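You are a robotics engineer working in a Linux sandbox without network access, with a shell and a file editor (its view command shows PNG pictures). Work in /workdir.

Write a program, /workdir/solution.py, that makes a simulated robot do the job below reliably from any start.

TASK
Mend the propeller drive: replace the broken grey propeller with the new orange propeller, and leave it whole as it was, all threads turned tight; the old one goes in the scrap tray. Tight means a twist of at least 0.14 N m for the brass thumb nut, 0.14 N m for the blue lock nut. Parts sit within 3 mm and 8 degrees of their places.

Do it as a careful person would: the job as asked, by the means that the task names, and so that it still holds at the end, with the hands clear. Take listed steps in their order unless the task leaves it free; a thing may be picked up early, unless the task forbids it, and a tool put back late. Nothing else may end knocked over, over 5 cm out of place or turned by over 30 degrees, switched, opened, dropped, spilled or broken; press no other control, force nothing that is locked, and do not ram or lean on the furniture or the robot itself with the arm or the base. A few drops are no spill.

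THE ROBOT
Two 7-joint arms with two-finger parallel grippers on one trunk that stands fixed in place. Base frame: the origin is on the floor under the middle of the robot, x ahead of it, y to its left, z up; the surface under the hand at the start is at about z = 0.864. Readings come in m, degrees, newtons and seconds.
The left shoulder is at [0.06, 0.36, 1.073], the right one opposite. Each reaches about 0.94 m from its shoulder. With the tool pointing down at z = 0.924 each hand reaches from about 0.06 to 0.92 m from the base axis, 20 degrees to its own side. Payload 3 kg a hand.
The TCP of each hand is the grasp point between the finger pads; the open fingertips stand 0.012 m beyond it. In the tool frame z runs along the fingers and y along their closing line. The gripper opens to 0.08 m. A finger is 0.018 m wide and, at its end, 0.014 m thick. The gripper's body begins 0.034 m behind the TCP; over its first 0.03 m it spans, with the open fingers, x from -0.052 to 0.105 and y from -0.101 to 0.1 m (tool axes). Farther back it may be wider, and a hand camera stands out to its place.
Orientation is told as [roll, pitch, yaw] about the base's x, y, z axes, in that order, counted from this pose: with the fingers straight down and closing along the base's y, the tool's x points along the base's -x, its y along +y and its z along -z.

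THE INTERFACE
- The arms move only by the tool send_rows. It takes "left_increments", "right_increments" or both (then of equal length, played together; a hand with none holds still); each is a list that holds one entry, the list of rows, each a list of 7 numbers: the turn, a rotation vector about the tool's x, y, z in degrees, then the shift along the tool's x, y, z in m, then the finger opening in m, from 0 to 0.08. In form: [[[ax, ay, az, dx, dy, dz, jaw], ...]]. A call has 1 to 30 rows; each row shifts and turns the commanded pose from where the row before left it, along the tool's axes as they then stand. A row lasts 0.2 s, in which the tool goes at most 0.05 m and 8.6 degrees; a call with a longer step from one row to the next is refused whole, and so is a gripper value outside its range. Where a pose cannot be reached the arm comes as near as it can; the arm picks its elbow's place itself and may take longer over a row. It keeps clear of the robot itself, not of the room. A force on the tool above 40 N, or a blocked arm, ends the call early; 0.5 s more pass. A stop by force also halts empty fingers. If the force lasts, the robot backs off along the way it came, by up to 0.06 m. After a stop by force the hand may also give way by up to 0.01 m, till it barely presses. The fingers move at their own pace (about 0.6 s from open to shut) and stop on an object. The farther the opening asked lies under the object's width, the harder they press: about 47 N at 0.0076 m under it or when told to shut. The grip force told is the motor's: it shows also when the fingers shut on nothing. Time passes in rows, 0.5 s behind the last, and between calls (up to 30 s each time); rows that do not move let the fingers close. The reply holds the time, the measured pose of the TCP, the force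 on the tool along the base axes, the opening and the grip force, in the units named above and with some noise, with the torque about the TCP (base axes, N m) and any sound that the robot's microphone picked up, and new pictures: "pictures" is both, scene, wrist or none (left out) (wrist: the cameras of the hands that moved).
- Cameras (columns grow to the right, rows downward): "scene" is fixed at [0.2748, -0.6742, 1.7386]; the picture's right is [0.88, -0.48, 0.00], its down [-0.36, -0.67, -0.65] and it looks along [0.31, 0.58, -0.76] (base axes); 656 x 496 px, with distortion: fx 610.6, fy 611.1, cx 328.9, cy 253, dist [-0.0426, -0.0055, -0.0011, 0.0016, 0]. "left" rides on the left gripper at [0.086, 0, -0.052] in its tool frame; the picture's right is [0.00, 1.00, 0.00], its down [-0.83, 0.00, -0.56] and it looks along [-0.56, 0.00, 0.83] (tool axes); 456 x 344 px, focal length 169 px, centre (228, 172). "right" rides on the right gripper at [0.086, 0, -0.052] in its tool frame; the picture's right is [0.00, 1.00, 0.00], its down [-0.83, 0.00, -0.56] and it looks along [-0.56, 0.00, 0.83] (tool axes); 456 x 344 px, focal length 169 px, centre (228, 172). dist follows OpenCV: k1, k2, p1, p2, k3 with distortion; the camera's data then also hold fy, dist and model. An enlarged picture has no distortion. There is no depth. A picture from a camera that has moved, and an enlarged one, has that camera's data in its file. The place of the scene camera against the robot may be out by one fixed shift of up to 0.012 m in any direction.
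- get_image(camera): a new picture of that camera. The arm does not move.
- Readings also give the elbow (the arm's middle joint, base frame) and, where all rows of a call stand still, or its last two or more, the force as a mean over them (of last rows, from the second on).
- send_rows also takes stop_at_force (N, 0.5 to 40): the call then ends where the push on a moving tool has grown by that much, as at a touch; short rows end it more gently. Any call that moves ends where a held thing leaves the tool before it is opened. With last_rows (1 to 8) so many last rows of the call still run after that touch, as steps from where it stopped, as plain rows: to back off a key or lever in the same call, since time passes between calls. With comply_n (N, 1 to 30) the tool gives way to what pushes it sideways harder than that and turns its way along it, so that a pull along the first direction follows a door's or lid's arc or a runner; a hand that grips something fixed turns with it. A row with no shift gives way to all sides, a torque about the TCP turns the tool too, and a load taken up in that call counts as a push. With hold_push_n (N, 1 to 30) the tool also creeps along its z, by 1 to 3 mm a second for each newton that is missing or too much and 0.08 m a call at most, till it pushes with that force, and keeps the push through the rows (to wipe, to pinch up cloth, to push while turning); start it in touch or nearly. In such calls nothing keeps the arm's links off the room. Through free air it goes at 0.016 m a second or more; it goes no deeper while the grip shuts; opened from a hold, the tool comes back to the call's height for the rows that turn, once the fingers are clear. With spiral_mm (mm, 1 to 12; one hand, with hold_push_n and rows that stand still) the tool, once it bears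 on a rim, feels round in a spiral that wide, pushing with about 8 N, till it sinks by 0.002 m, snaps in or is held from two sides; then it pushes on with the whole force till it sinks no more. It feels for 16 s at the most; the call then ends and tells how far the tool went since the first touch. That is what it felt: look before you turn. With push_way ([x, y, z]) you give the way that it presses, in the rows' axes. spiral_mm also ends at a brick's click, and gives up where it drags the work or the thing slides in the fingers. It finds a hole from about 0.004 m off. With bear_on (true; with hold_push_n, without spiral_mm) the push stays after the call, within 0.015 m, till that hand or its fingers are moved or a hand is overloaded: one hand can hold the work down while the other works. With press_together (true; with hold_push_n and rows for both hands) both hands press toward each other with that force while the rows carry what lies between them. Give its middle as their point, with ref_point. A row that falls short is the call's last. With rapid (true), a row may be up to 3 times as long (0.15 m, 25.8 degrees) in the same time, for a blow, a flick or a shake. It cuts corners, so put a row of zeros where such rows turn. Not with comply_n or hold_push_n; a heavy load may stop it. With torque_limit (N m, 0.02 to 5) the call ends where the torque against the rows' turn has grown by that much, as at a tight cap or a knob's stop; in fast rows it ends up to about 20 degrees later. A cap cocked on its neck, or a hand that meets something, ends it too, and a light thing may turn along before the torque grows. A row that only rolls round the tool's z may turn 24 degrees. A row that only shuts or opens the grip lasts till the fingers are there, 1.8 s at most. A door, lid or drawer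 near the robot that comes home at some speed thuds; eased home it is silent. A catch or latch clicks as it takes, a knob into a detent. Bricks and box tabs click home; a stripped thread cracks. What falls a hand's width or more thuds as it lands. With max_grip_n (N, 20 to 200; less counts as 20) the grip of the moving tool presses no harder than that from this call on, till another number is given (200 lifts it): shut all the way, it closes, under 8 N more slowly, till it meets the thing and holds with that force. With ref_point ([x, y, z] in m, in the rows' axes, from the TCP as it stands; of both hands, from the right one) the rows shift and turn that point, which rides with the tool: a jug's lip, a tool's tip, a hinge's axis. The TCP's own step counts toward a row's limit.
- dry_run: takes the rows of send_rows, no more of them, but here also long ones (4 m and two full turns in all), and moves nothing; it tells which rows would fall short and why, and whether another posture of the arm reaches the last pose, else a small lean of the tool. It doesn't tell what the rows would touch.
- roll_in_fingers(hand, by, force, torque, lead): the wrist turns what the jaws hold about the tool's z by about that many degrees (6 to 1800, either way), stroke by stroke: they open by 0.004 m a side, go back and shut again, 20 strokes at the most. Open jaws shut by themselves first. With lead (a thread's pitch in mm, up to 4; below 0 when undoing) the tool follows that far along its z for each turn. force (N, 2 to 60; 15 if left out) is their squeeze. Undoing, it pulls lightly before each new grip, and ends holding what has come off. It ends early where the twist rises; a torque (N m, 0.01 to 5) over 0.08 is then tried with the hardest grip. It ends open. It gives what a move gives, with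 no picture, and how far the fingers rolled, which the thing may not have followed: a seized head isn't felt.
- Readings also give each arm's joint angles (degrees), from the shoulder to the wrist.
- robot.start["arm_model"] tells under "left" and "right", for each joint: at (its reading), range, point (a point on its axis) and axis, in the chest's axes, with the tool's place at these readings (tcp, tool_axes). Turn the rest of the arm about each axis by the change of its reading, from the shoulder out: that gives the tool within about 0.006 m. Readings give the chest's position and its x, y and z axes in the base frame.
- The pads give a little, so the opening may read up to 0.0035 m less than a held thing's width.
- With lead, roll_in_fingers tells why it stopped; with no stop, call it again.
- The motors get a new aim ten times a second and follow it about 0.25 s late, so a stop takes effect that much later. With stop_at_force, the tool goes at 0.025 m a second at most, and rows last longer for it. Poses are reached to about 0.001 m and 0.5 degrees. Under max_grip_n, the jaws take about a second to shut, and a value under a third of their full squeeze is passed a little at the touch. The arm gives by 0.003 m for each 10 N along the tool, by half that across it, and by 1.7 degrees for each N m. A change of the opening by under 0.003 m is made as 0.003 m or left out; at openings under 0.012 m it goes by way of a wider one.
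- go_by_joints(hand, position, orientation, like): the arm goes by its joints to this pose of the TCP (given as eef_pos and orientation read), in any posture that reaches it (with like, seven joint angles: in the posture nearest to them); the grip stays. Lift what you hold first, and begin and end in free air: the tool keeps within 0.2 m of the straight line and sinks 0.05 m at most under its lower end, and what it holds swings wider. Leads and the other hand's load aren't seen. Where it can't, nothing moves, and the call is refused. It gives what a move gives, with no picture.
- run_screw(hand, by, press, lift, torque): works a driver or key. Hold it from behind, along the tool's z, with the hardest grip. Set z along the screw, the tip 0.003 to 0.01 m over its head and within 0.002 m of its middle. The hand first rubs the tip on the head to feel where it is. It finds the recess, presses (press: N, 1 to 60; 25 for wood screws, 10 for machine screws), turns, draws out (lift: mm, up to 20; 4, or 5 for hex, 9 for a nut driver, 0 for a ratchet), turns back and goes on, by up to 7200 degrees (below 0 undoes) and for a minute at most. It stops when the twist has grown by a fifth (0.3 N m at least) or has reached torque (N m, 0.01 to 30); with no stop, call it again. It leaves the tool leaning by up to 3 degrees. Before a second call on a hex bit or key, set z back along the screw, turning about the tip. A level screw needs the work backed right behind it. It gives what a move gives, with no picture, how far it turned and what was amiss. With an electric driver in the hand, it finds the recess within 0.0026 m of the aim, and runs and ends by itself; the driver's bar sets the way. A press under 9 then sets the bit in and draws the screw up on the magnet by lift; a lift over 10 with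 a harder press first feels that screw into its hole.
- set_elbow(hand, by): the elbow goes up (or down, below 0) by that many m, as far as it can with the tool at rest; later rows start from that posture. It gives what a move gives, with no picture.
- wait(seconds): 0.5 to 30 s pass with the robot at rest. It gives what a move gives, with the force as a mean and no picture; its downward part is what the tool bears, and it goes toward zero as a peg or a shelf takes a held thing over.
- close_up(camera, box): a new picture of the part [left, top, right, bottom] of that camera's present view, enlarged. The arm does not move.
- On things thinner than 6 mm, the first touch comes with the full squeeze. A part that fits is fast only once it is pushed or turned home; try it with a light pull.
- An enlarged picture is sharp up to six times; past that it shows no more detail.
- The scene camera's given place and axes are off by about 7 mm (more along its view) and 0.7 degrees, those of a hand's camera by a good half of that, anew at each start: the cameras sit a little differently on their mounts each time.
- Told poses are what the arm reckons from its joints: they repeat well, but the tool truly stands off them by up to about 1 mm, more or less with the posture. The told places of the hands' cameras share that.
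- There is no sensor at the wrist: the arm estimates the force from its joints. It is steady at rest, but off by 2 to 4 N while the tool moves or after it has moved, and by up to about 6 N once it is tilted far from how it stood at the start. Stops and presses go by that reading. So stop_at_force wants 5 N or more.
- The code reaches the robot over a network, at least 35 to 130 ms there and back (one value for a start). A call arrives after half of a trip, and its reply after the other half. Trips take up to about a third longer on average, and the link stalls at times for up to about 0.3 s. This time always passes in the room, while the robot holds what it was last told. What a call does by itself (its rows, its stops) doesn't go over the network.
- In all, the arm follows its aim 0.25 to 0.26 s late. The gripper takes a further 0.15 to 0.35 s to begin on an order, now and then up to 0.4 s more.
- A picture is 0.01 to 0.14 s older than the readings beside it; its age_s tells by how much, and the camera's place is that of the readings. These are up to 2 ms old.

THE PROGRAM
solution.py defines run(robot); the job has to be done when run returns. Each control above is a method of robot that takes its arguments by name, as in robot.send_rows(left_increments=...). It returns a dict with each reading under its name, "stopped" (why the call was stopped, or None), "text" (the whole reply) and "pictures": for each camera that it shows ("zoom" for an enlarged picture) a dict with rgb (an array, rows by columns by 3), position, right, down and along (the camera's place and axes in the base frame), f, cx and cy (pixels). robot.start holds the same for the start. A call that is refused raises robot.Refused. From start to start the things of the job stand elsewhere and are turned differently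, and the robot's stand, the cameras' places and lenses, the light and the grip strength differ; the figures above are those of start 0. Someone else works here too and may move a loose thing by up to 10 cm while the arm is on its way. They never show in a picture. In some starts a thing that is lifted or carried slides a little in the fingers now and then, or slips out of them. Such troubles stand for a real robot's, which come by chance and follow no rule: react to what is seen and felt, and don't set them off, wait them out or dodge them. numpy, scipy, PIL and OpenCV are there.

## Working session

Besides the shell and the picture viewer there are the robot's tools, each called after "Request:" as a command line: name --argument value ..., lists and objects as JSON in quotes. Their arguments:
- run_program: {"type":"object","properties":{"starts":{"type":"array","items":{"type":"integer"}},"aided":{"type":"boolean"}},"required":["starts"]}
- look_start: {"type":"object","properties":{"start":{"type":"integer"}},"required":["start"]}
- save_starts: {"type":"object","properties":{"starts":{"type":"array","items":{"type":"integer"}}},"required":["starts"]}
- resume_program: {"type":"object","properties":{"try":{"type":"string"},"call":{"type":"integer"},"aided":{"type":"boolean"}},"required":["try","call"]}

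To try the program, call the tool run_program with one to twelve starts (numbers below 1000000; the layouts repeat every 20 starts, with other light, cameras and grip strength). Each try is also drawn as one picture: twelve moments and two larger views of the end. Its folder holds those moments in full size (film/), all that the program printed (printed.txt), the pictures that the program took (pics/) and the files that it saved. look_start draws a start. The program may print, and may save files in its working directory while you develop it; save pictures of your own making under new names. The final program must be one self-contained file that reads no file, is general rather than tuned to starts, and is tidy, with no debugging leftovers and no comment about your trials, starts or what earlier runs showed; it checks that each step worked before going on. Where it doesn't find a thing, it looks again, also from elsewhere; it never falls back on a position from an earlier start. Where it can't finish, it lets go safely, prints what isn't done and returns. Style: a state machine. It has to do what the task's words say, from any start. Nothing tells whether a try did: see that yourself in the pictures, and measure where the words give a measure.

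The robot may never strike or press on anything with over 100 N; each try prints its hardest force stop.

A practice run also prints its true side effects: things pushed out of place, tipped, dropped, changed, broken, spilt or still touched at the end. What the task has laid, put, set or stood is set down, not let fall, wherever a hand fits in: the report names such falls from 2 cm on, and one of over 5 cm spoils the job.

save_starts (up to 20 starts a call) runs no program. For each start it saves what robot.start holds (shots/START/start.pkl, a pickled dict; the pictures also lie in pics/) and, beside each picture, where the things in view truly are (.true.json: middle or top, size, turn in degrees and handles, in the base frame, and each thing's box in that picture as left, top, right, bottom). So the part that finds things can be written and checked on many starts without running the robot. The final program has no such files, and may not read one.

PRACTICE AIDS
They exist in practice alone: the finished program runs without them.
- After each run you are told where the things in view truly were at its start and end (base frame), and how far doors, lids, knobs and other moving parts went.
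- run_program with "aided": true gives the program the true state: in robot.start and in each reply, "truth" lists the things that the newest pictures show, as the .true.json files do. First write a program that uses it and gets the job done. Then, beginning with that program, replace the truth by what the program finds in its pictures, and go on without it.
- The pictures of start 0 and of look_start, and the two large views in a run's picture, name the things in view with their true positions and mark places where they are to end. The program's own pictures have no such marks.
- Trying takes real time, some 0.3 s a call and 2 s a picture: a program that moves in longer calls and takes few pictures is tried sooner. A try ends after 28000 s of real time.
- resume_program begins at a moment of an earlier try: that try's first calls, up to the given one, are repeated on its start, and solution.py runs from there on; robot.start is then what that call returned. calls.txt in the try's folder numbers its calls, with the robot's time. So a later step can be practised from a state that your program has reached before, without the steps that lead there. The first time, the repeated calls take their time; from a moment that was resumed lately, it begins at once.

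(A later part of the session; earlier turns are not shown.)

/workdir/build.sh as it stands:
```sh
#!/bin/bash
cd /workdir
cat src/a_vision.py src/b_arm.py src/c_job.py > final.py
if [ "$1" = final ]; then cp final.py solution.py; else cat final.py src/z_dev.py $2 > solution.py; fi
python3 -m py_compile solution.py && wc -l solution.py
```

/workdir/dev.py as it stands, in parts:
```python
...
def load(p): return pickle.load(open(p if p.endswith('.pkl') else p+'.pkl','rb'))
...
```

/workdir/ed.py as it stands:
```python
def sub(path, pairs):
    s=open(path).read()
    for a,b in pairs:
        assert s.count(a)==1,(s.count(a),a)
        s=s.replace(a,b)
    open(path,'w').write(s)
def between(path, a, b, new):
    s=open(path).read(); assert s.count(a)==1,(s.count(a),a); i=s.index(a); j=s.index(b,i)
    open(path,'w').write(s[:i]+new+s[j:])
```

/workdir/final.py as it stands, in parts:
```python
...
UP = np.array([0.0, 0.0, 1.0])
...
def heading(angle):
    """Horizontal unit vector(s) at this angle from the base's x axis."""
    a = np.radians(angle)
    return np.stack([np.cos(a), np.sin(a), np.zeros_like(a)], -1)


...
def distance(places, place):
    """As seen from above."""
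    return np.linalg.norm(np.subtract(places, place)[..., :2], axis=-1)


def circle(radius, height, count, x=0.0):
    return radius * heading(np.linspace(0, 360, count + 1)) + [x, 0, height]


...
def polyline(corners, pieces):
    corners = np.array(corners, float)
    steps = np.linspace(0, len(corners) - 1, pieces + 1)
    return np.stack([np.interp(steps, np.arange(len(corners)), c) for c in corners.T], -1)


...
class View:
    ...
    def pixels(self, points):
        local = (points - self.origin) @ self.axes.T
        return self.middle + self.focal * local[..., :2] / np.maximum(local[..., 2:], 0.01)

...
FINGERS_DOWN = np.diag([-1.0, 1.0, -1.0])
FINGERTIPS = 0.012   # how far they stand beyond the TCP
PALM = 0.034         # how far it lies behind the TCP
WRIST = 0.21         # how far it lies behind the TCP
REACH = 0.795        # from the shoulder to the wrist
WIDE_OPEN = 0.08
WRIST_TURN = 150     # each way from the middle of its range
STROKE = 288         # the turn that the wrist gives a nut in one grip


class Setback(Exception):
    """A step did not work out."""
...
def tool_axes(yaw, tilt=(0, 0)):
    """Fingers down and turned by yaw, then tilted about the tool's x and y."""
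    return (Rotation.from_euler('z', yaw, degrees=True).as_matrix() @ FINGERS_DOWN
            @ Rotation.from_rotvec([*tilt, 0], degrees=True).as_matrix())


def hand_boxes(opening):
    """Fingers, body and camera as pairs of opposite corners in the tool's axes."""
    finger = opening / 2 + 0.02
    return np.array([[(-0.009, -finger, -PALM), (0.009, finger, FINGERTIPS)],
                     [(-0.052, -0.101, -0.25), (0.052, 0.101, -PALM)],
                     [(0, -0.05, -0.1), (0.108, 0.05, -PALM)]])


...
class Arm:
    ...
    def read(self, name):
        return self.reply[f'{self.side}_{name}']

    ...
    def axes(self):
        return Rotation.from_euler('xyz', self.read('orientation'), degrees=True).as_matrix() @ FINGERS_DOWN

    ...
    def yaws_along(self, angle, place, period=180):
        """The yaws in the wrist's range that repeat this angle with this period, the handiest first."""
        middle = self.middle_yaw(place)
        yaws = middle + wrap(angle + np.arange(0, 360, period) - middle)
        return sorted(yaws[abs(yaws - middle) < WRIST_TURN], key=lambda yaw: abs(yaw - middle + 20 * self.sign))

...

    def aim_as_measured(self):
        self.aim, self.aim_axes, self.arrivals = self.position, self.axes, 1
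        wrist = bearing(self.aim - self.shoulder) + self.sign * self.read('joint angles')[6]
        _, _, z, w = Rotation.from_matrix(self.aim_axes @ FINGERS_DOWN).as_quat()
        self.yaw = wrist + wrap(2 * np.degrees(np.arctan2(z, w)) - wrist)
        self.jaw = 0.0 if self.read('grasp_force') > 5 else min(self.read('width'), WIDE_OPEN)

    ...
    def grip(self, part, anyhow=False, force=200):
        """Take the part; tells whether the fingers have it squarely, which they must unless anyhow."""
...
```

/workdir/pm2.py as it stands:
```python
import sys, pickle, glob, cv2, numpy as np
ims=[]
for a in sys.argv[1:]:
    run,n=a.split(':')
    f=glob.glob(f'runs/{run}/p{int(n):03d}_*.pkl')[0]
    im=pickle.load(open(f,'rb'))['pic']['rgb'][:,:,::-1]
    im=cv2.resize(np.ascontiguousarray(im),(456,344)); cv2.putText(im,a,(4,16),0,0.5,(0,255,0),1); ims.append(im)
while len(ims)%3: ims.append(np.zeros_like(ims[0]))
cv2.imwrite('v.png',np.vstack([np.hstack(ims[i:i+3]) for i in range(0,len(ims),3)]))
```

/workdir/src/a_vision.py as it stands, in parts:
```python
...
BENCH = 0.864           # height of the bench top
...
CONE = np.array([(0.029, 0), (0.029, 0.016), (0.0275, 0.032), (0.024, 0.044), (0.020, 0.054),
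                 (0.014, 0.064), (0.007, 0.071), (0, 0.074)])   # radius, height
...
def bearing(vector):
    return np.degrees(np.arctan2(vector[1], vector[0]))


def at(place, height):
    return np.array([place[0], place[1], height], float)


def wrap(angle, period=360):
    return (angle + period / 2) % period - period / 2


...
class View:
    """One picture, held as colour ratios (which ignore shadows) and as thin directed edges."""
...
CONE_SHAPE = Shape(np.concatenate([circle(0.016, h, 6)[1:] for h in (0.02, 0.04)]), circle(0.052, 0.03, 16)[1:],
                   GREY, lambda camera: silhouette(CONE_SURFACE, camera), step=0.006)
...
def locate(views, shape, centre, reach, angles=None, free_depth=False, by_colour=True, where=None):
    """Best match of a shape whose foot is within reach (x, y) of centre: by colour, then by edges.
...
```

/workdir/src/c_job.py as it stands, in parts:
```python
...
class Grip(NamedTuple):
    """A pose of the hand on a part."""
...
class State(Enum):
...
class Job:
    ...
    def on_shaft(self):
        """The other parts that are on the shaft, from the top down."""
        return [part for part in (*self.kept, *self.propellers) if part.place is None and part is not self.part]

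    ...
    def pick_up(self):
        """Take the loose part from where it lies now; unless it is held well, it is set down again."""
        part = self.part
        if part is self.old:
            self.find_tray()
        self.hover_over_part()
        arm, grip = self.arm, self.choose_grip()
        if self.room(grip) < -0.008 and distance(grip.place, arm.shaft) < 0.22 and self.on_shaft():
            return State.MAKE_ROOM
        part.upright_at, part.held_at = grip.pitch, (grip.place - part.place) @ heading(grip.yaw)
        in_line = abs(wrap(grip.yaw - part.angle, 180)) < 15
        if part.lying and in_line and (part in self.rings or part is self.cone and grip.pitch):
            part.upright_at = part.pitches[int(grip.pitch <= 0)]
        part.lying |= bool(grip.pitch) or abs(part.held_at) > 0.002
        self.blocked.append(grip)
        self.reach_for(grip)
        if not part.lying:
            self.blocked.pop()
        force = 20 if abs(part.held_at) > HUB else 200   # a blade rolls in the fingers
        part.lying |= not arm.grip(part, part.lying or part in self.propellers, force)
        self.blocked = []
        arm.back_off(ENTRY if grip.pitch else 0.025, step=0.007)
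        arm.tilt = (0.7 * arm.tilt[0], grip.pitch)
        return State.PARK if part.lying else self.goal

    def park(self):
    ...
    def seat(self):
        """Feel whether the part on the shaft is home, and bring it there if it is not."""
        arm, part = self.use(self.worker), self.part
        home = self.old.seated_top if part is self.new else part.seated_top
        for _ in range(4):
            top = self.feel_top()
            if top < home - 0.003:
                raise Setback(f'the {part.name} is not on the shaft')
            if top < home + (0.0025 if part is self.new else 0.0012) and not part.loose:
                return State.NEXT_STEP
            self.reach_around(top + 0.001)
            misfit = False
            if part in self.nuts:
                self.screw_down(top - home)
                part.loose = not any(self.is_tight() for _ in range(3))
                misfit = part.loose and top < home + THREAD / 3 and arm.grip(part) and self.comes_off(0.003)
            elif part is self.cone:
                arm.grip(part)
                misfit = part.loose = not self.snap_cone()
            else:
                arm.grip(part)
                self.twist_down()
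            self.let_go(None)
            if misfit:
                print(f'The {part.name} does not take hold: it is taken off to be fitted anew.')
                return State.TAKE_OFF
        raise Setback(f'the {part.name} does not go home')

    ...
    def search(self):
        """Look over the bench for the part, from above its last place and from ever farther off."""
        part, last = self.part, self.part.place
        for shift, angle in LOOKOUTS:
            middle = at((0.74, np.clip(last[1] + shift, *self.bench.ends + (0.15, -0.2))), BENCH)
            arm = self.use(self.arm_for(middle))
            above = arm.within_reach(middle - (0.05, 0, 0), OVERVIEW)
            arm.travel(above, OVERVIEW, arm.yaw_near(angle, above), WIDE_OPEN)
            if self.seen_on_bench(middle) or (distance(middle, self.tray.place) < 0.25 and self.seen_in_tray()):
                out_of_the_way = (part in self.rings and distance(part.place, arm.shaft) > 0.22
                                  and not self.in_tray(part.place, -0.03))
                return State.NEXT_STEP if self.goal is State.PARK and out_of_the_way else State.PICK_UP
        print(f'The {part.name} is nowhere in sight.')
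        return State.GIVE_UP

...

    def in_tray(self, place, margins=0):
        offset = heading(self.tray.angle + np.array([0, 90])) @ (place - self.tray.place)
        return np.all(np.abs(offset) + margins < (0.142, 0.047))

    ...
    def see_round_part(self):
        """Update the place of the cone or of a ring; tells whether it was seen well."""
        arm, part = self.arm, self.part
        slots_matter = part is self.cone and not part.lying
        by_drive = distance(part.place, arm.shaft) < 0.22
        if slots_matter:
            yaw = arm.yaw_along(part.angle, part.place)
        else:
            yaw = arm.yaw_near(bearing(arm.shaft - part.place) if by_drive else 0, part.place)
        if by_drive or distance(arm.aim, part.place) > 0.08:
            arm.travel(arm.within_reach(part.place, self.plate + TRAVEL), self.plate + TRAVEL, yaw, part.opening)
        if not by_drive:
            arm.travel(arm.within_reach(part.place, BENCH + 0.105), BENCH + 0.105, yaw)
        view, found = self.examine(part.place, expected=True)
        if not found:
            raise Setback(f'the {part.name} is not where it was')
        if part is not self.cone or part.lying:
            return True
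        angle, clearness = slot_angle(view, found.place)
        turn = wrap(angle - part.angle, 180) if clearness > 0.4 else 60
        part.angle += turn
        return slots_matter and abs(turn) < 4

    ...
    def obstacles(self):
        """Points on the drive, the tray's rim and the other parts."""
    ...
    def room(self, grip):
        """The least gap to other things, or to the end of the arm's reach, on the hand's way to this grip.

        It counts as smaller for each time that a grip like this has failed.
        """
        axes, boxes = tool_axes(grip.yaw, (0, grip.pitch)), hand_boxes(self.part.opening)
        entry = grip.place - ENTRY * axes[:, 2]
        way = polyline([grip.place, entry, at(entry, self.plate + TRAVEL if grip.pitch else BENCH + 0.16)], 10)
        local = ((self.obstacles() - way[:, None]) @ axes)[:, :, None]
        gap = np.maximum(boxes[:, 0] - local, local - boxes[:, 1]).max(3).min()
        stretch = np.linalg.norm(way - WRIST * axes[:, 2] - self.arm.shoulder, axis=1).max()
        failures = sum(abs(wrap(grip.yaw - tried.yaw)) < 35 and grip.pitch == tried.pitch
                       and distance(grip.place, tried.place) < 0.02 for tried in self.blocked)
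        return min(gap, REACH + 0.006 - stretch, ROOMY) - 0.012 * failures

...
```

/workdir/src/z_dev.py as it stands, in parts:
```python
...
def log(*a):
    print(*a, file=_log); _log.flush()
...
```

```bash
cd /workdir && python3 - <<'E'
from ed import *
sub('src/b_arm.py', [
("""    def aim_as_measured(self):
""", '''    def wrist_joint(self, position, fingers):
        """Where the forearm ends when the hand is at this position and its fingers point this way."""
        wrist = position - WRIST * fingers
        inward = np.cross(fingers, np.cross(self.shoulder - wrist, fingers))
        return wrist + WRIST_OFFSET * inward / np.linalg.norm(inward)

    def aim_as_measured(self):
'''),
("""FINGERTIPS = 0.012   # how far they stand beyond the TCP
PALM = 0.034         # how far it lies behind the TCP
WRIST = 0.21         # how far it lies behind the TCP
REACH = 0.795        # from the shoulder to the wrist
WIDE_OPEN = 0.08
WRIST_TURN = 150     # each way from the middle of its range
STROKE = 288         # the turn that the wrist gives a nut in one grip
""", """FINGERTIPS = 0.012     # how far they stand beyond the TCP
PALM = 0.034           # how far it lies behind the TCP
WRIST = 0.21           # how far it lies behind the TCP
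WRIST_OFFSET = 0.088   # of the forearm's end from the hand's axis
FOREARM = 0.068        # its radius
REACH = 0.795          # from the shoulder to the wrist
WIDE_OPEN = 0.08
WRIST_TURN = 150       # each way from the middle of its range
STROKE = 288           # the turn that the wrist gives a nut in one grip
"""),
])
sub('src/c_job.py', [
("""        axes, boxes = tool_axes(grip.yaw, (0, grip.pitch)), hand_boxes(self.part.opening)
""", """        axes, boxes, others = tool_axes(grip.yaw, (0, grip.pitch)), hand_boxes(self.part.opening), self.obstacles()
"""),
("""        local = ((self.obstacles() - way[:, None]) @ axes)[:, :, None]
        gap = np.maximum(boxes[:, 0] - local, local - boxes[:, 1]).max(3).min()
""", """        local = ((others - way[:, None]) @ axes)[:, :, None]
        gap = min(np.maximum(boxes[:, 0] - local, local - boxes[:, 1]).max(3).min(),
                  np.linalg.norm(others - self.arm.wrist_joint(grip.place, axes[:, 2]), axis=1).min() - FOREARM)
"""),
("""        slots_matter = part is self.cone and not part.lying
        by_drive = distance(part.place, arm.shaft) < 0.22
""", """        by_drive = self.by_drive(part.place)
        slots_matter = part is self.cone and not (part.lying or by_drive)
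"""),
("""        if part is not self.cone or part.lying:
            return True
""", """        if part is not self.cone or part.lying or by_drive:
            return True
"""),
("""        if self.room(grip) < -0.008 and distance(grip.place, arm.shaft) < 0.22 and self.on_shaft():
""", """        if self.room(grip) < -0.008 and self.by_drive(part.place) and self.on_shaft():
"""),
("""                out_of_the_way = (part in self.rings and distance(part.place, arm.shaft) > 0.22
                                  and not self.in_tray(part.place, -0.03))
                return State.NEXT_STEP if self.goal is State.PARK and out_of_the_way else State.PICK_UP
""", """                may_stay = part in self.rings and not (self.by_drive(part.place) or self.in_tray(part.place, -0.03))
                return State.NEXT_STEP if self.goal is State.PARK and may_stay else State.PICK_UP
"""),
("""    def in_tray(self, place, margins=0):
""", """    def by_drive(self, place):
        return distance(place, self.arm.shaft) < 0.22

    def in_tray(self, place, margins=0):
"""),
("""        return State.PARK if part.lying else self.goal
""", """        slots_unseen = part is self.cone and self.by_drive(part.place)
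        return State.PARK if part.lying or slots_unseen else self.goal
"""),
("""        elif part is self.cone:
            grips = [Grip(place + 0.004 * UP, yaw) for yaw in yaws]
""", """        elif part is self.cone:
            yaws = arm.yaws_along(part.angle, place, 15) if self.by_drive(part.place) else yaws
            grips = [Grip(place + 0.004 * UP, yaw) for yaw in yaws]
"""),
])
E
./build.sh dev src/z_cone.py; awk 'length>120' final.py
```

```text
1683 solution.py
```

Request:
run_program --starts '[0,6,7,8,9,10]' --aided true

```text
start 0: the program ran to its end; ended at 248 s after 177 calls; force stops 1, the hardest at 40 N; side effects: none; picture: runs/040_start0/film.png
truly, at the start (base frame, m): new orange propeller middle [0.63, -0.28, 0.89], turned -90.0 degrees; spinner cone middle [0.675, 0.02, 1.013], turned -90.0 degrees; broken grey propeller middle [0.675, 0.038, 0.982], turned -90.0 degrees; scrap tray top [0.645, 0.36, 0.868], turned -90.0 degrees; propeller leaflet middle [0.784, -0.334, 0.997], turned -93.0 degrees; scrap tray middle [0.645, 0.36, 0.875], turned -90.0 degrees
truly, at the end (base frame, m): new orange propeller middle [0.63, -0.28, 0.89], turned -90.0 degrees; spinner cone middle [0.675, 0.02, 1.013], turned -90.0 degrees; broken grey propeller middle [0.675, 0.038, 0.982], turned -90.0 degrees; scrap tray top [0.645, 0.36, 0.868], turned -90.0 degrees; scrap tray middle [0.645, 0.36, 0.875], turned -90.0 degrees; propeller leaflet middle [0.784, -0.334, 0.997], turned -93.0 degrees
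truly, parts that move: upper right workbench drawer slides from 0 (shut) to 300 (open) mm: 0 at the start, 0 to 0 on the way, 0 at the end; lower right workbench drawer slides from 0 (shut) to 300 (open) mm: 0 at the start, 0 to 0 on the way, 0 at the end; vice jaw slides from 0 (shut) to 80 (open) mm: 0 at the start, 0 to 0 on the way, 0 at the end; upper left workbench drawer slides from 0 (shut) to 300 (open) mm: 0 at the start, 0 to 0 on the way, 0 at the end; lower left workbench drawer slides from 0 (shut) to 300 (open) mm: 0 at the start, 0 to 0 on the way, 0 at the end; vice handle turns from 0 (shut) to 7200 (open) degrees: 0 at the start, 0 to 0 on the way, 0 at the end
PARK: the spinner cone slipped out of the fingers
PARK: the spinner cone slipped out of the fingers
PARK: the spinner cone slipped out of the fingers
The propeller is replaced.

start 6: the program ran to its end; ended at 368 s after 266 calls; force stops 0; side effects: none; picture: runs/040_start6/film.png
truly, at the start (base frame, m): new orange propeller middle [0.63, -0.28, 0.89], turned -90.0 degrees; spinner cone middle [0.675, 0.02, 1.013], turned -90.0 degrees; broken grey propeller middle [0.675, 0.039, 0.982], turned -90.0 degrees; scrap tray top [0.645, 0.36, 0.868], turned -90.0 degrees
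truly, at the end (base frame, m): new orange propeller middle [0.63, -0.28, 0.89], turned -90.0 degrees; spinner cone middle [0.675, 0.02, 1.013], turned -90.0 degrees; broken grey propeller middle [0.675, 0.039, 0.982], turned -90.0 degrees; scrap tray top [0.645, 0.36, 0.868], turned -90.0 degrees; scrap tray middle [0.645, 0.36, 0.875], turned -90.0 degrees; propeller leaflet middle [0.814, -0.323, 0.997], turned -84.0 degrees
truly, parts that move: upper right workbench drawer slides from 0 (shut) to 300 (open) mm: 0 at the start, 0 to 0 on the way, 0 at the end; lower right workbench drawer slides from 0 (shut) to 300 (open) mm: 0 at the start, 0 to 0 on the way, 0 at the end; vice jaw slides from 0 (shut) to 80 (open) mm: 0 at the start, 0 to 0 on the way, 0 at the end; upper left workbench drawer slides from 0 (shut) to 300 (open) mm: 0 at the start, 0 to 0 on the way, 0 at the end; lower left workbench drawer slides from 0 (shut) to 300 (open) mm: 0 at the start, 0 to 0 on the way, 0 at the end; vice handle turns from 0 (shut) to 7200 (open) degrees: 0 at the start, 0 to 0 on the way, 0 at the end
MOUNT: the spinner cone slipped out of the fingers
PICK_UP: the spinner cone is not found from close by
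PICK_UP: the spinner cone is not found from close by
PICK_UP: the spinner cone is not found from close by
PICK_UP: the spinner cone is not found from close by
MOUNT: the spinner cone slipped out of the fingers
The propeller is replaced.

start 7: the program ran to its end; ended at 342 s after 210 calls; force stops 0; side effects: none; picture: runs/040_start7/film.png
truly, at the start (base frame, m): new orange propeller middle [0.63, -0.28, 0.89], turned -90.0 degrees; spinner cone middle [0.675, 0.02, 1.013], turned -90.0 degrees; broken grey propeller middle [0.675, 0.038, 0.982], turned -90.0 degrees; scrap tray top [0.645, 0.36, 0.868], turned -90.0 degrees; scrap tray middle [0.645, 0.36, 0.875], turned -90.0 degrees; propeller leaflet middle [0.793, -0.307, 0.997], turned -83.0 degrees
truly, at the end (base frame, m): new orange propeller middle [0.63, -0.28, 0.89], turned -90.0 degrees; spinner cone middle [0.675, 0.02, 1.013], turned 90.0 degrees; broken grey propeller middle [0.675, 0.038, 0.982], turned -90.0 degrees; scrap tray top [0.645, 0.36, 0.868], turned -90.0 degrees; scrap tray middle [0.645, 0.36, 0.875], turned -90.0 degrees; propeller leaflet middle [0.793, -0.307, 0.997], turned -83.0 degrees
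truly, parts that move: upper right workbench drawer slides from 0 (shut) to 300 (open) mm: 0 at the start, 0 to 0 on the way, 0 at the end; lower right workbench drawer slides from 0 (shut) to 300 (open) mm: 0 at the start, 0 to 0 on the way, 0 at the end; upper left workbench drawer slides from 0 (shut) to 300 (open) mm: 0 at the start, 0 to 0 on the way, 0 at the end; lower left workbench drawer slides from 0 (shut) to 300 (open) mm: 0 at the start, 0 to 0 on the way, 0 at the end; vice jaw slides from 0 (shut) to 80 (open) mm: 0 at the start, 0 to 0 on the way, 0 at the end; vice handle turns from 0 (shut) to 7200 (open) degrees: 0 at the start, 0 to 0 on the way, 0 at the end
TAKE_OFF: the spinner cone slipped out of the fingers
PARK: the spinner cone slipped out of the fingers
PARK: the spinner cone slipped out of the fingers
The propeller is replaced.

start 8: the program ran to its end; ended at 318 s after 232 calls; force stops 0; side effects: none; picture: runs/040_start8/film.png
truly, at the start (base frame, m): new orange propeller middle [0.63, -0.28, 0.89], turned -90.0 degrees; spinner cone middle [0.675, 0.02, 1.013], turned -90.0 degrees; broken grey propeller middle [0.675, 0.039, 0.982], turned -90.0 degrees; scrap tray top [0.645, 0.36, 0.868], turned -90.0 degrees
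truly, at the end (base frame, m): new orange propeller middle [0.63, -0.28, 0.89], turned -90.0 degrees; spinner cone middle [0.675, 0.02, 1.013], turned -91.0 degrees; broken grey propeller middle [0.675, 0.039, 0.982], turned -90.0 degrees; scrap tray top [0.645, 0.36, 0.868], turned -90.0 degrees; scrap tray middle [0.645, 0.36, 0.875], turned -90.0 degrees; propeller leaflet middle [0.814, -0.3, 0.997], turned -89.0 degrees
truly, parts that move: upper right workbench drawer slides from 0 (shut) to 300 (open) mm: 0 at the start, 0 to 0 on the way, 0 at the end; lower right workbench drawer slides from 0 (shut) to 300 (open) mm: 0 at the start, 0 to 0 on the way, 0 at the end; vice jaw slides from 0 (shut) to 80 (open) mm: 0 at the start, 0 to 0 on the way, 0 at the end; upper left workbench drawer slides from 0 (shut) to 300 (open) mm: 0 at the start, 0 to 0 on the way, 0 at the end; lower left workbench drawer slides from 0 (shut) to 300 (open) mm: 0 at the start, 0 to 0 on the way, 0 at the end; vice handle turns from 0 (shut) to 7200 (open) degrees: 0 at the start, 0 to 0 on the way, 0 at the end
MOUNT: the spinner cone slipped out of the fingers
MOUNT: the spinner cone slipped out of the fingers
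MOUNT: the spinner cone slipped out of the fingers
MOUNT: the spinner cone slipped out of the fingers
The propeller is replaced.

start 9: the program ran to its end; ended at 331 s after 188 calls; force stops 0; side effects: spinner cone on the floor; picture: runs/040_start9/film.png
truly, at the start (base frame, m): new orange propeller middle [0.63, -0.28, 0.89], turned -90.0 degrees; spinner cone middle [0.675, 0.02, 1.013], turned -90.0 degrees; broken grey propeller middle [0.675, 0.038, 0.982], turned -90.0 degrees; scrap tray top [0.645, 0.36, 0.868], turned -90.0 degrees; scrap tray middle [0.645, 0.36, 0.875], turned -90.0 degrees; propeller leaflet middle [0.791, -0.315, 0.997], turned -84.0 degrees
truly, at the end (base frame, m): new orange propeller middle [0.63, -0.28, 0.89], turned -90.0 degrees; propeller washer middle [0.675, 0.02, 0.991], turned -90.0 degrees; brass thumb nut middle [0.675, 0.02, 0.999], turned -90.0 degrees; blue lock nut middle [0.675, 0.02, 1.01], turned -90.0 degrees; spinner cone middle [0.349, 0.562, 0.037], turned -17.0 degrees; broken grey propeller middle [0.675, 0.038, 0.982], turned -90.0 degrees; scrap tray top [0.645, 0.36, 0.868], turned -90.0 degrees; scrap tray middle [0.645, 0.36, 0.875], turned -90.0 degrees; propeller leaflet middle [0.791, -0.315, 0.997], turned -84.0 degrees
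truly, parts that move: upper right workbench drawer slides from 0 (shut) to 300 (open) mm: 0 at the start, 0 to 0 on the way, 0 at the end; lower right workbench drawer slides from 0 (shut) to 300 (open) mm: 0 at the start, 0 to 0 on the way, 0 at the end; upper left workbench drawer slides from 0 (shut) to 300 (open) mm: 0 at the start, 0 to 0 on the way, 0 at the end; lower left workbench drawer slides from 0 (shut) to 300 (open) mm: 0 at the start, 0 to 0 on the way, 0 at the end; vice jaw slides from 0 (shut) to 80 (open) mm: 0 at the start, 0 to 0 on the way, 0 at the end; vice handle turns from 0 (shut) to 7200 (open) degrees: 0 at the start, 0 to 0 on the way, 0 at the end
PARK: the spinner cone slipped out of the fingers
MOUNT: the spinner cone slipped out of the fingers
PARK: the spinner cone slipped out of the fingers
The spinner cone is nowhere in sight.
Not done: fit the spinner cone; take off the spinner cone; fit the spinner cone

start 10: the program ran to its end; ended at 389 s after 235 calls; force stops 0; side effects: none; picture: runs/040_start10/film.png
truly, at the start (base frame, m): new orange propeller middle [0.63, -0.28, 0.89], turned -90.0 degrees; spinner cone middle [0.675, 0.02, 1.013], turned -90.0 degrees; broken grey propeller middle [0.675, 0.039, 0.982], turned -90.0 degrees; scrap tray top [0.645, 0.36, 0.868], turned -90.0 degrees; scrap tray middle [0.645, 0.36, 0.875], turned -90.0 degrees
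truly, at the end (base frame, m): new orange propeller middle [0.63, -0.28, 0.89], turned -90.0 degrees; spinner cone middle [0.675, 0.02, 1.013], turned 90.0 degrees; broken grey propeller middle [0.674, 0.038, 0.982], turned -88.0 degrees; scrap tray top [0.645, 0.36, 0.868], turned -90.0 degrees; scrap tray middle [0.645, 0.36, 0.875], turned -90.0 degrees; propeller leaflet middle [0.808, -0.35, 0.997], turned -95.0 degrees
truly, parts that move: upper right workbench drawer slides from 0 (shut) to 300 (open) mm: 0 at the start, 0 to 0 on the way, 0 at the end; lower right workbench drawer slides from 0 (shut) to 300 (open) mm: 0 at the start, 0 to 0 on the way, 0 at the end; upper left workbench drawer slides from 0 (shut) to 300 (open) mm: 0 at the start, 0 to 0 on the way, 0 at the end; lower left workbench drawer slides from 0 (shut) to 300 (open) mm: 0 at the start, 0 to 0 on the way, 0 at the end; vice jaw slides from 0 (shut) to 80 (open) mm: 0 at the start, 0 to 0 on the way, 0 at the end; vice handle turns from 0 (shut) to 7200 (open) degrees: 0 at the start, 0 to 0 on the way, 0 at the end
PARK: the spinner cone slipped out of the fingers
PICK_UP: the spinner cone slipped out of the fingers
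PICK_UP: the spinner cone slipped out of the fingers
The propeller is replaced.
```

```bash
cd /workdir && python3 drops.py 040; echo; grep "SLOT\|STATE\|TRUE cone" runs/040_start6/log.txt | sed -n '/STATE search/,$p' | head -50 | cut -c1-80 | paste - - ; grep -B3 -A3 "passed its limit" runs/040_start0/log.txt | cut -c1-200 | head -20
```

```text
040_start0 cone park @ 0.76 0.20 0.98 -> [0.759, 0.191, 0.901] -91.0 0  sear pick park !out_of_the_fingers 
040_start0 cone park @ 0.72 0.59 0.94 -> [0.717, 0.563, 0.901] -83.0 0  sear pick park !out_of_the_fingers 
040_start0 cone park @ 0.66 0.66 0.94 -> [0.662, 0.635, 0.901] -87.0 0  sear pick park next_step 
040_start6 cone mount @ 0.76 0.27 0.94 -> [0.73, 0.332, 0.901] -106.0 0  sear pick !ound_from_close_by sear pick !ound_from_close_by sear pick mount
040_start6 cone mount @ 0.73 0.33 1.01 -> [0.73, 0.332, 0.901] -106.0 0  sear pick mount 
040_start7 cone take_off @ 0.68 0.02 1.09 -> [0.675, 0.02, 1.014] -90.0 0  take park !out_of_the_fingers 
040_start7 cone park @ 0.71 0.09 1.07 -> [0.756, 0.136, 0.889] 95.0 118  sear pick park !out_of_the_fingers 
040_start7 cone park @ 0.75 0.13 1.08 -> [0.76, 0.136, 0.888] 98.0 117  sear pick park pick park next_step 
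040_start8 cone mount @ 0.74 0.56 0.95 -> [0.713, 0.588, 0.901] -89.0 0  sear pick mount 
040_start8 cone mount @ 0.77 0.45 0.94 -> [0.773, 0.496, 0.901] -90.0 0  sear pick mount 
040_start8 cone mount @ 0.75 0.15 1.05 -> [0.748, 0.153, 0.901] -91.0 0  sear pick park pick mount 
040_start8 cone mount @ 0.68 0.64 0.94 -> [0.676, 0.661, 0.901] -87.0 0  sear pick mount 
040_start9 cone park @ 0.77 0.51 0.94 -> [0.772, 0.387, 0.901] -90.0 0  sear pick park next_step 
040_start9 cone mount @ 0.74 0.56 0.96 -> [0.591, 0.637, 0.888] -145.0 117  sear pick park !out_of_the_fingers 
040_start9 cone park @ 0.58 0.64 1.02 -> [0.349, 0.562, 0.037] -17.0 0  sear give_up 
040_start10 cone park @ 0.73 0.12 1.06 -> [0.839, 0.334, 0.889] -9.0 118  sear pick park pick !out_of_the_fingers 
040_start10 cone pick_up @ 0.66 0.61 0.93 -> [0.662, 0.604, 0.888] -37.0 117  sear pick !out_of_the_fingers 
040_start10 cone pick_up @ 0.65 0.56 0.93 -> [0.626, 0.575, 0.888] -137.0 106  sear pick park pick park next_step 

STATE search spinner cone call 51	STATE pick_up spinner cone call 56
     SLOT 129.1 0.62	     SLOT 78.8 0.63
     SLOT 115.2 0.40	     SLOT 74.2 0.72
     SLOT 113.3 0.55	     SLOT 153.9 0.47
STATE recover spinner cone call 74	STATE search spinner cone call 78
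STATE pick_up spinner cone call 83	     SLOT 202.4 0.45
     SLOT -113.1 0.55	     SLOT 73.7 0.50
     SLOT 118.6 0.43	     SLOT 166.5 0.52
     SLOT 206.5 0.45	STATE recover spinner cone call 100
STATE search spinner cone call 104	STATE pick_up spinner cone call 108
     SLOT 19.8 0.18	     SLOT 129.8 0.56
     SLOT 178.3 0.60	     SLOT 131.5 0.38
     SLOT 89.0 0.49	     SLOT 129.0 0.59
STATE recover spinner cone call 126	STATE search spinner cone call 130
STATE pick_up spinner cone call 135	     SLOT 90.9 0.22
     SLOT -218.6 0.50	     SLOT 94.1 0.40
     SLOT 129.2 0.58	     SLOT 176.0 0.48
     SLOT 219.8 0.36	STATE recover spinner cone call 153
STATE search spinner cone call 157	STATE pick_up spinner cone call 161
     SLOT 73.3 0.58	     SLOT 73.8 0.53
        TRUE cone [0.73, 0.332, 0.901] -106.0 1	        TRUE cone [0.729, 0.332, 0.924] -106.0 1
STATE mount spinner cone call 173	        TRUE cone [0.73, 0.332, 0.901] -106.0 0
STATE recover spinner cone call 175	STATE search spinner cone call 179
STATE pick_up spinner cone call 184	     SLOT 73.8 0.51
        TRUE cone [0.73, 0.332, 0.926] -106.0 0	STATE mount spinner cone call 194
INJECTED DROP spinner cone
  #116 t169 send l n5 p[0.6637, 0.6599, 0.9334] o[0.1, -0.1, -89.7] F[1.8, -2.4, 1.5] w0.0570 g0 J-31/30/5/97/-3/53/-114  
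        TRUE cone [0.668, 0.651, 0.901] -88.0 0
  #117 t170 send l n1 p[0.6646, 0.6611, 0.937] o[0.1, -0.3, -90.0] F[1.4, -1.9, 1.1] w0.0000 g36 J-31/30/5/96/-3/54/-115  ['stops so far: 1, the hardest at 40 N', 'stopped in row 1 (left hand): the fo
        TRUE cone [0.662, 0.635, 0.901] -87.0 0
SETBACK the spinner cone slipped out of the fingers
STATE recover spinner cone call 117
```

```bash
cd /workdir && grep -n "close_up\|SLOT" runs/040_start6/log.txt | sed -n '12,40p' | cut -c1-70 | paste - - ; python3 pm2.py 040_start6:13 040_start6:14 040_start6:15 040_start6:16 040_start6:17 040_start6:8
```

```text
108:  #59 close_up left p012_pick_up_spinner	112:     SLOT 129.1 0.62
115:  #62 close_up left p013_pick_up_spinner	119:     SLOT 78.8 0.63
122:  #65 close_up left p014_pick_up_spinner	126:     SLOT 115.2 0.40
129:  #68 close_up left p015_pick_up_spinner	133:     SLOT 74.2 0.72
136:  #71 close_up left p016_pick_up_spinner	140:     SLOT 113.3 0.55
143:  #74 close_up left p017_pick_up_spinner	147:     SLOT 153.9 0.47
158:  #82 close_up left p018_search_spinner	160:  #83 close_up left p019_search_spinner
166:  #86 close_up left p020_pick_up_spinner	170:     SLOT 202.4 0.45
173:  #89 close_up left p021_pick_up_spinner	176:     SLOT -113.1 0.55
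179:  #92 close_up left p022_pick_up_spinner	183:     SLOT 73.7 0.50
185:  #94 close_up left p023_pick_up_spinner	189:     SLOT 118.6 0.43
192:  #97 close_up left p024_pick_up_spinner	196:     SLOT 166.5 0.52
199:  #100 close_up left p025_pick_up_spinner	203:     SLOT 206.5 0.45
213:  #107 close_up left p026_search_spinner	215:  #108 close_up left p027_search_spinner
221:  #111 close_up left p028_pick_up_spinner	
```

View /workdir/v.png

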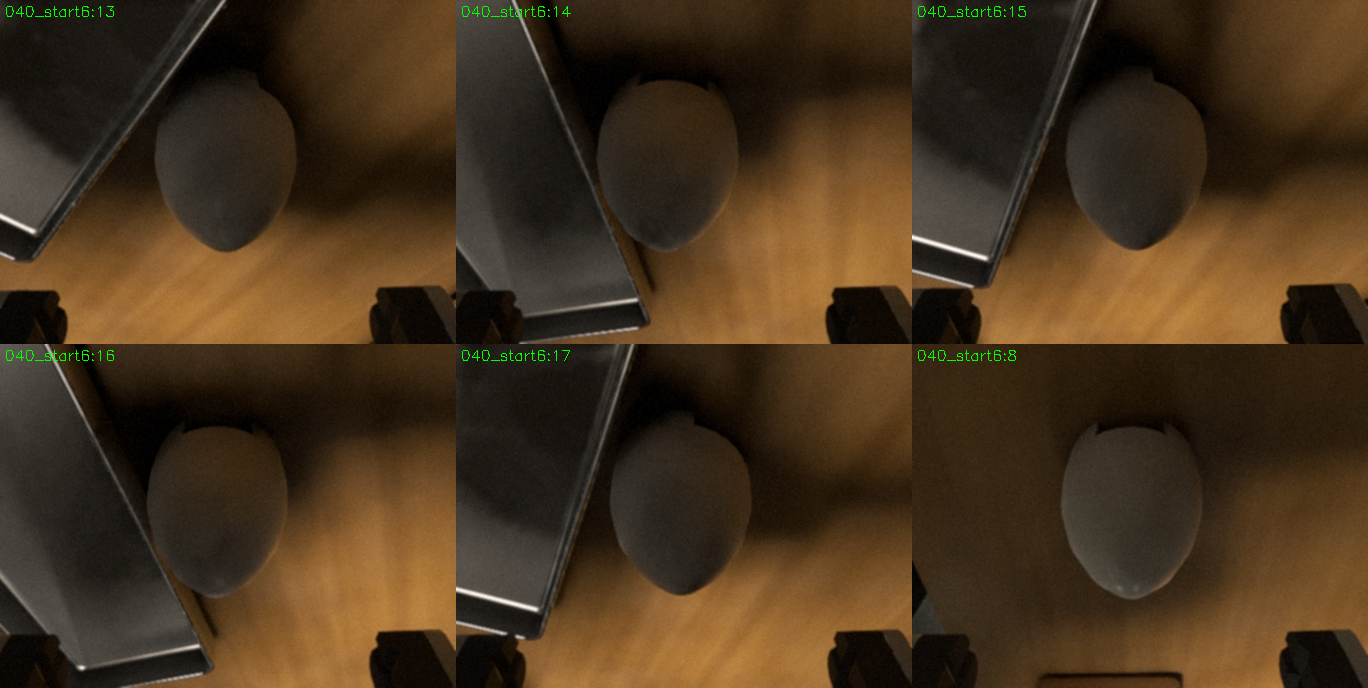

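```bash
cd /workdir && cat > t14.py <<'E'
import glob,pickle,re,numpy as np
exec(open('src/a_vision.py').read())
data=[]
for f in sorted(glob.glob('runs/0[234]*/log.txt')):
    L=open(f).read().split('\n'); d=f[:-8]
    for i,l in enumerate(L):
        if 'SLOT' not in l or not l.startswith('     SLOT'): continue
        j=i
        while 'close_up' not in L[j]: j-=1
        nm=L[j].split()[-1]
        loc=[re.search(r'\[(.*?)\] ang \S+ col (\S+) edge (\S+)',x) for x in L[j:i] if 'LOCATE CONE' in x]
        if not loc: continue
        m=max(loc,key=lambda m:float(m[2])+2*float(m[3]))
        try: p=pickle.load(open(f'{d}/{nm}.pkl','rb'))
        except Exception: continue
        t=p['truth']
        if isinstance(t,dict): t=t.get('things',t)
        c=[a for a in (t or []) if a['name']=='spinner cone']
        if not c or c[0].get('tilt',0)>5: continue
        data.append((d[5:]+':'+nm[1:4],p['pic'],c[0]['centre'],c[0]['yaw']))
print(len(data))
out=[]
for n,pic,c,yaw in data:
    v=View(pic); f=locate([v],CONE_SHAPE,at(c,BENCH),(0.012,0.012),free_depth=True)
    out.append((n,pic,f.place,yaw))
pickle.dump(out,open('tmp/slots.pkl','wb'))
E
python3 t14.py; cat > t15.py <<'E'
import pickle,sys,numpy as np
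exec(open('src/a_vision.py').read())
D=pickle.load(open('tmp/slots.pkl','rb'))
V=[View(d[1]) for d in D]
def ev(fn,thr,verbose=False):
    bins={}
    for (n,pic,place,yaw),v in zip(D,V):
        off=wrap(yaw-bearing(v.origin-place),180); a,s=fn(v,place); e=wrap(a-yaw,180)
        b=(0 if abs(off)<8 else 1 if abs(off)<35 else 2, v.origin[2]>1.1)
        bins.setdefault(b,[]).append((e,s,n,off))
    for b in sorted(bins):
        e,s=np.array([x[:2] for x in bins[b]]).T; ok=abs(e)<5
        print(b,len(e),'right',(ok&(s>thr)).sum(),'none',(s<=thr).sum(),'WRONG',(~ok&(s>thr)).sum(),'err sd %.1f max %.1f'%(e[ok].std(),abs(e[ok]).max()) if ok.any() else '','min right %.2f'%s[ok].min() if ok.any() else '','max wrong %.2f'%s[~ok].max() if (~ok).any() else '')
        if verbose: print('   ',[(x[2],round(x[0]),round(x[1],2),round(x[3])) for x in bins[b] if (abs(x[0])>=5 and x[1]>thr) or (b[0]==0 and x[1]<=thr)][:12])
if __name__=='__main__': ev(slot_angle,0.4,True)
E
python3 t15.py
```

```text
322
(0, np.False_) 177 right 173 none 1 WRONG 3 err sd 0.5 max 1.3 min right 0.48 max wrong 0.55
    [('040_start6:014', 41, np.float64(0.41), 0), ('040_start6:016', 39, np.float64(0.55), 3), ('040_start6:023', 45, np.float64(0.43), 3), ('040_start9:012', 47, np.float64(0.33), -1)]
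(0, np.True_) 33 right 0 none 0 WRONG 33   max wrong 0.58
    [('039_start10:012', 38, np.float64(0.49), -1), ('039_start10:014', 51, np.float64(0.44), -1), ('039_start10:020', 39, np.float64(0.51), -1), ('039_start10:022', -40, np.float64(0.54), -1), ('039_start10:026', 49, np.float64(0.42), -5), ('039_start10:028', 35, np.float64(0.51), 0), ('039_start10:030', 43, np.float64(0.5), -1), ('039_start10:034', -49, np.float64(0.45), 0), ('039_start10:036', 51, np.float64(0.47), -1), ('039_start10:038', 38, np.float64(0.48), 0), ('039_start10:042', 41, np.float64(0.47), 0), ('039_start10:044', 43, np.float64(0.53), 0)]
(1, np.False_) 20 right 11 none 0 WRONG 9 err sd 0.5 max 1.4 min right 0.52 max wrong 0.64
    [('027_start35:021', 57, np.float64(0.56), -12), ('027_start35:023', 57, np.float64(0.64), -12), ('028_start4:011', 17, np.float64(0.63), 31), ('028_start4:012', 56, np.float64(0.46), -18), ('040_start6:012', 55, np.float64(0.61), -14), ('040_start6:029', 56, np.float64(0.56), -11), ('040_start6:032', 15, np.float64(0.45), 19), ('040_start6:033', 55, np.float64(0.59), -13), ('040_start6:039', 55, np.float64(0.58), -17)]
(1, np.True_) 30 right 5 none 0 WRONG 25 err sd 0.3 max 1.6 min right 0.57 max wrong 0.63
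    [('039_start10:015', -12, np.float64(0.63), -32), ('039_start10:018', 33, np.float64(0.58), 13), ('039_start9:026', -27, np.float64(0.6), -16), ('039_start9:027', 25, np.float64(0.59), 25), ('039_start9:028', -19, np.float64(0.59), -27), ('039_start9:029', 30, np.float64(0.55), 17), ('039_start9:043', -29, np.float64(0.55), -13), ('039_start9:044', 18, np.float64(0.54), 26), ('039_start9:045', -24, np.float64(0.51), -20), ('039_start9:046', 24, np.float64(0.6), 23), ('039_start9:047', -24, np.float64(0.52), -25), ('039_start9:050', 28, np.float64(0.55), 15)]
(2, np.False_) 28 right 2 none 13 WRONG 13 err sd 2.2 max 4.7 min right 0.36 max wrong 0.60
    [('027_start35:020', 13, np.float64(0.55), -61), ('027_start35:022', 12, np.float64(0.6), -57), ('035_start9:011', -23, np.float64(0.45), 73), ('040_start6:015', 86, np.float64(0.57), -40), ('040_start6:017', 79, np.float64(0.48), -37), ('040_start6:020', -52, np.float64(0.46), -79), ('040_start6:021', -7, np.float64(0.56), 54), ('040_start6:025', -48, np.float64(0.44), 88), ('040_start6:030', 5, np.float64(0.56), -55), ('040_start6:037', 67, np.float64(0.49), 65), ('040_start6:038', -66, np.float64(0.46), -64), ('040_start6:040', -78, np.float64(0.47), -54)]
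(2, np.True_) 34 right 28 none 1 WRONG 5 err sd 0.5 max 2.6 min right 0.61 max wrong 0.64
    [('039_start10:010', 49, np.float64(0.56), -88), ('039_start10:023', 6, np.float64(0.64), 41), ('039_start9:010', 43, np.float64(0.48), 87), ('039_start9:023', 14, np.float64(0.58), 36), ('039_start9:042', 10, np.float64(0.61), 37)]
```

```bash
cd /workdir && cat > t16.py <<'E'
from t15 import *
ims=[]
for name in sys.argv[1:]:
    i=[d[0] for d in D].index(name); n,pic,place,yaw=D[i]; v=V[i]
    S=4; c=v.pixels(place+0.008*UP+0.01*heading(bearing(v.origin-place))); x0,y0=int(c[0]-75),max(0,int(c[1]-50))
    im=pic['rgb'][y0:y0+100,x0:x0+150,::-1].astype(np.float32); im=np.clip(255*(im/np.percentile(im,95))**0.6,0,255).astype(np.uint8)
    im=cv2.resize(im,None,fx=3,fy=3,interpolation=cv2.INTER_CUBIC)
    for side in (0,180):
        rim=polyline([(-28.5,0),(-27,0.017),(27,0.017),(28.5,0)],12)
        P=place+0.029*heading(yaw+side+rim[:,0])+rim[:,1:]*UP
        for p in (v.pixels(P)+0.5-(x0,y0))*3: cv2.circle(im,(int(p[0]),int(p[1])),1,(0,255,0),-1)
    cv2.putText(im,name,(4,290),0,0.5,(0,255,255),1); ims.append(im)
while len(ims)%3: ims.append(np.zeros_like(ims[0]))
cv2.imwrite('v.png',np.vstack([np.hstack(ims[i:i+3]) for i in range(0,len(ims),3)]))
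E
python3 t16.py 040_start6:016 040_start6:014 040_start9:012 039_start10:012 027_start35:021 028_start4:011 040_start6:012 040_start6:015 040_start6:008
```

```text
(no output)
```

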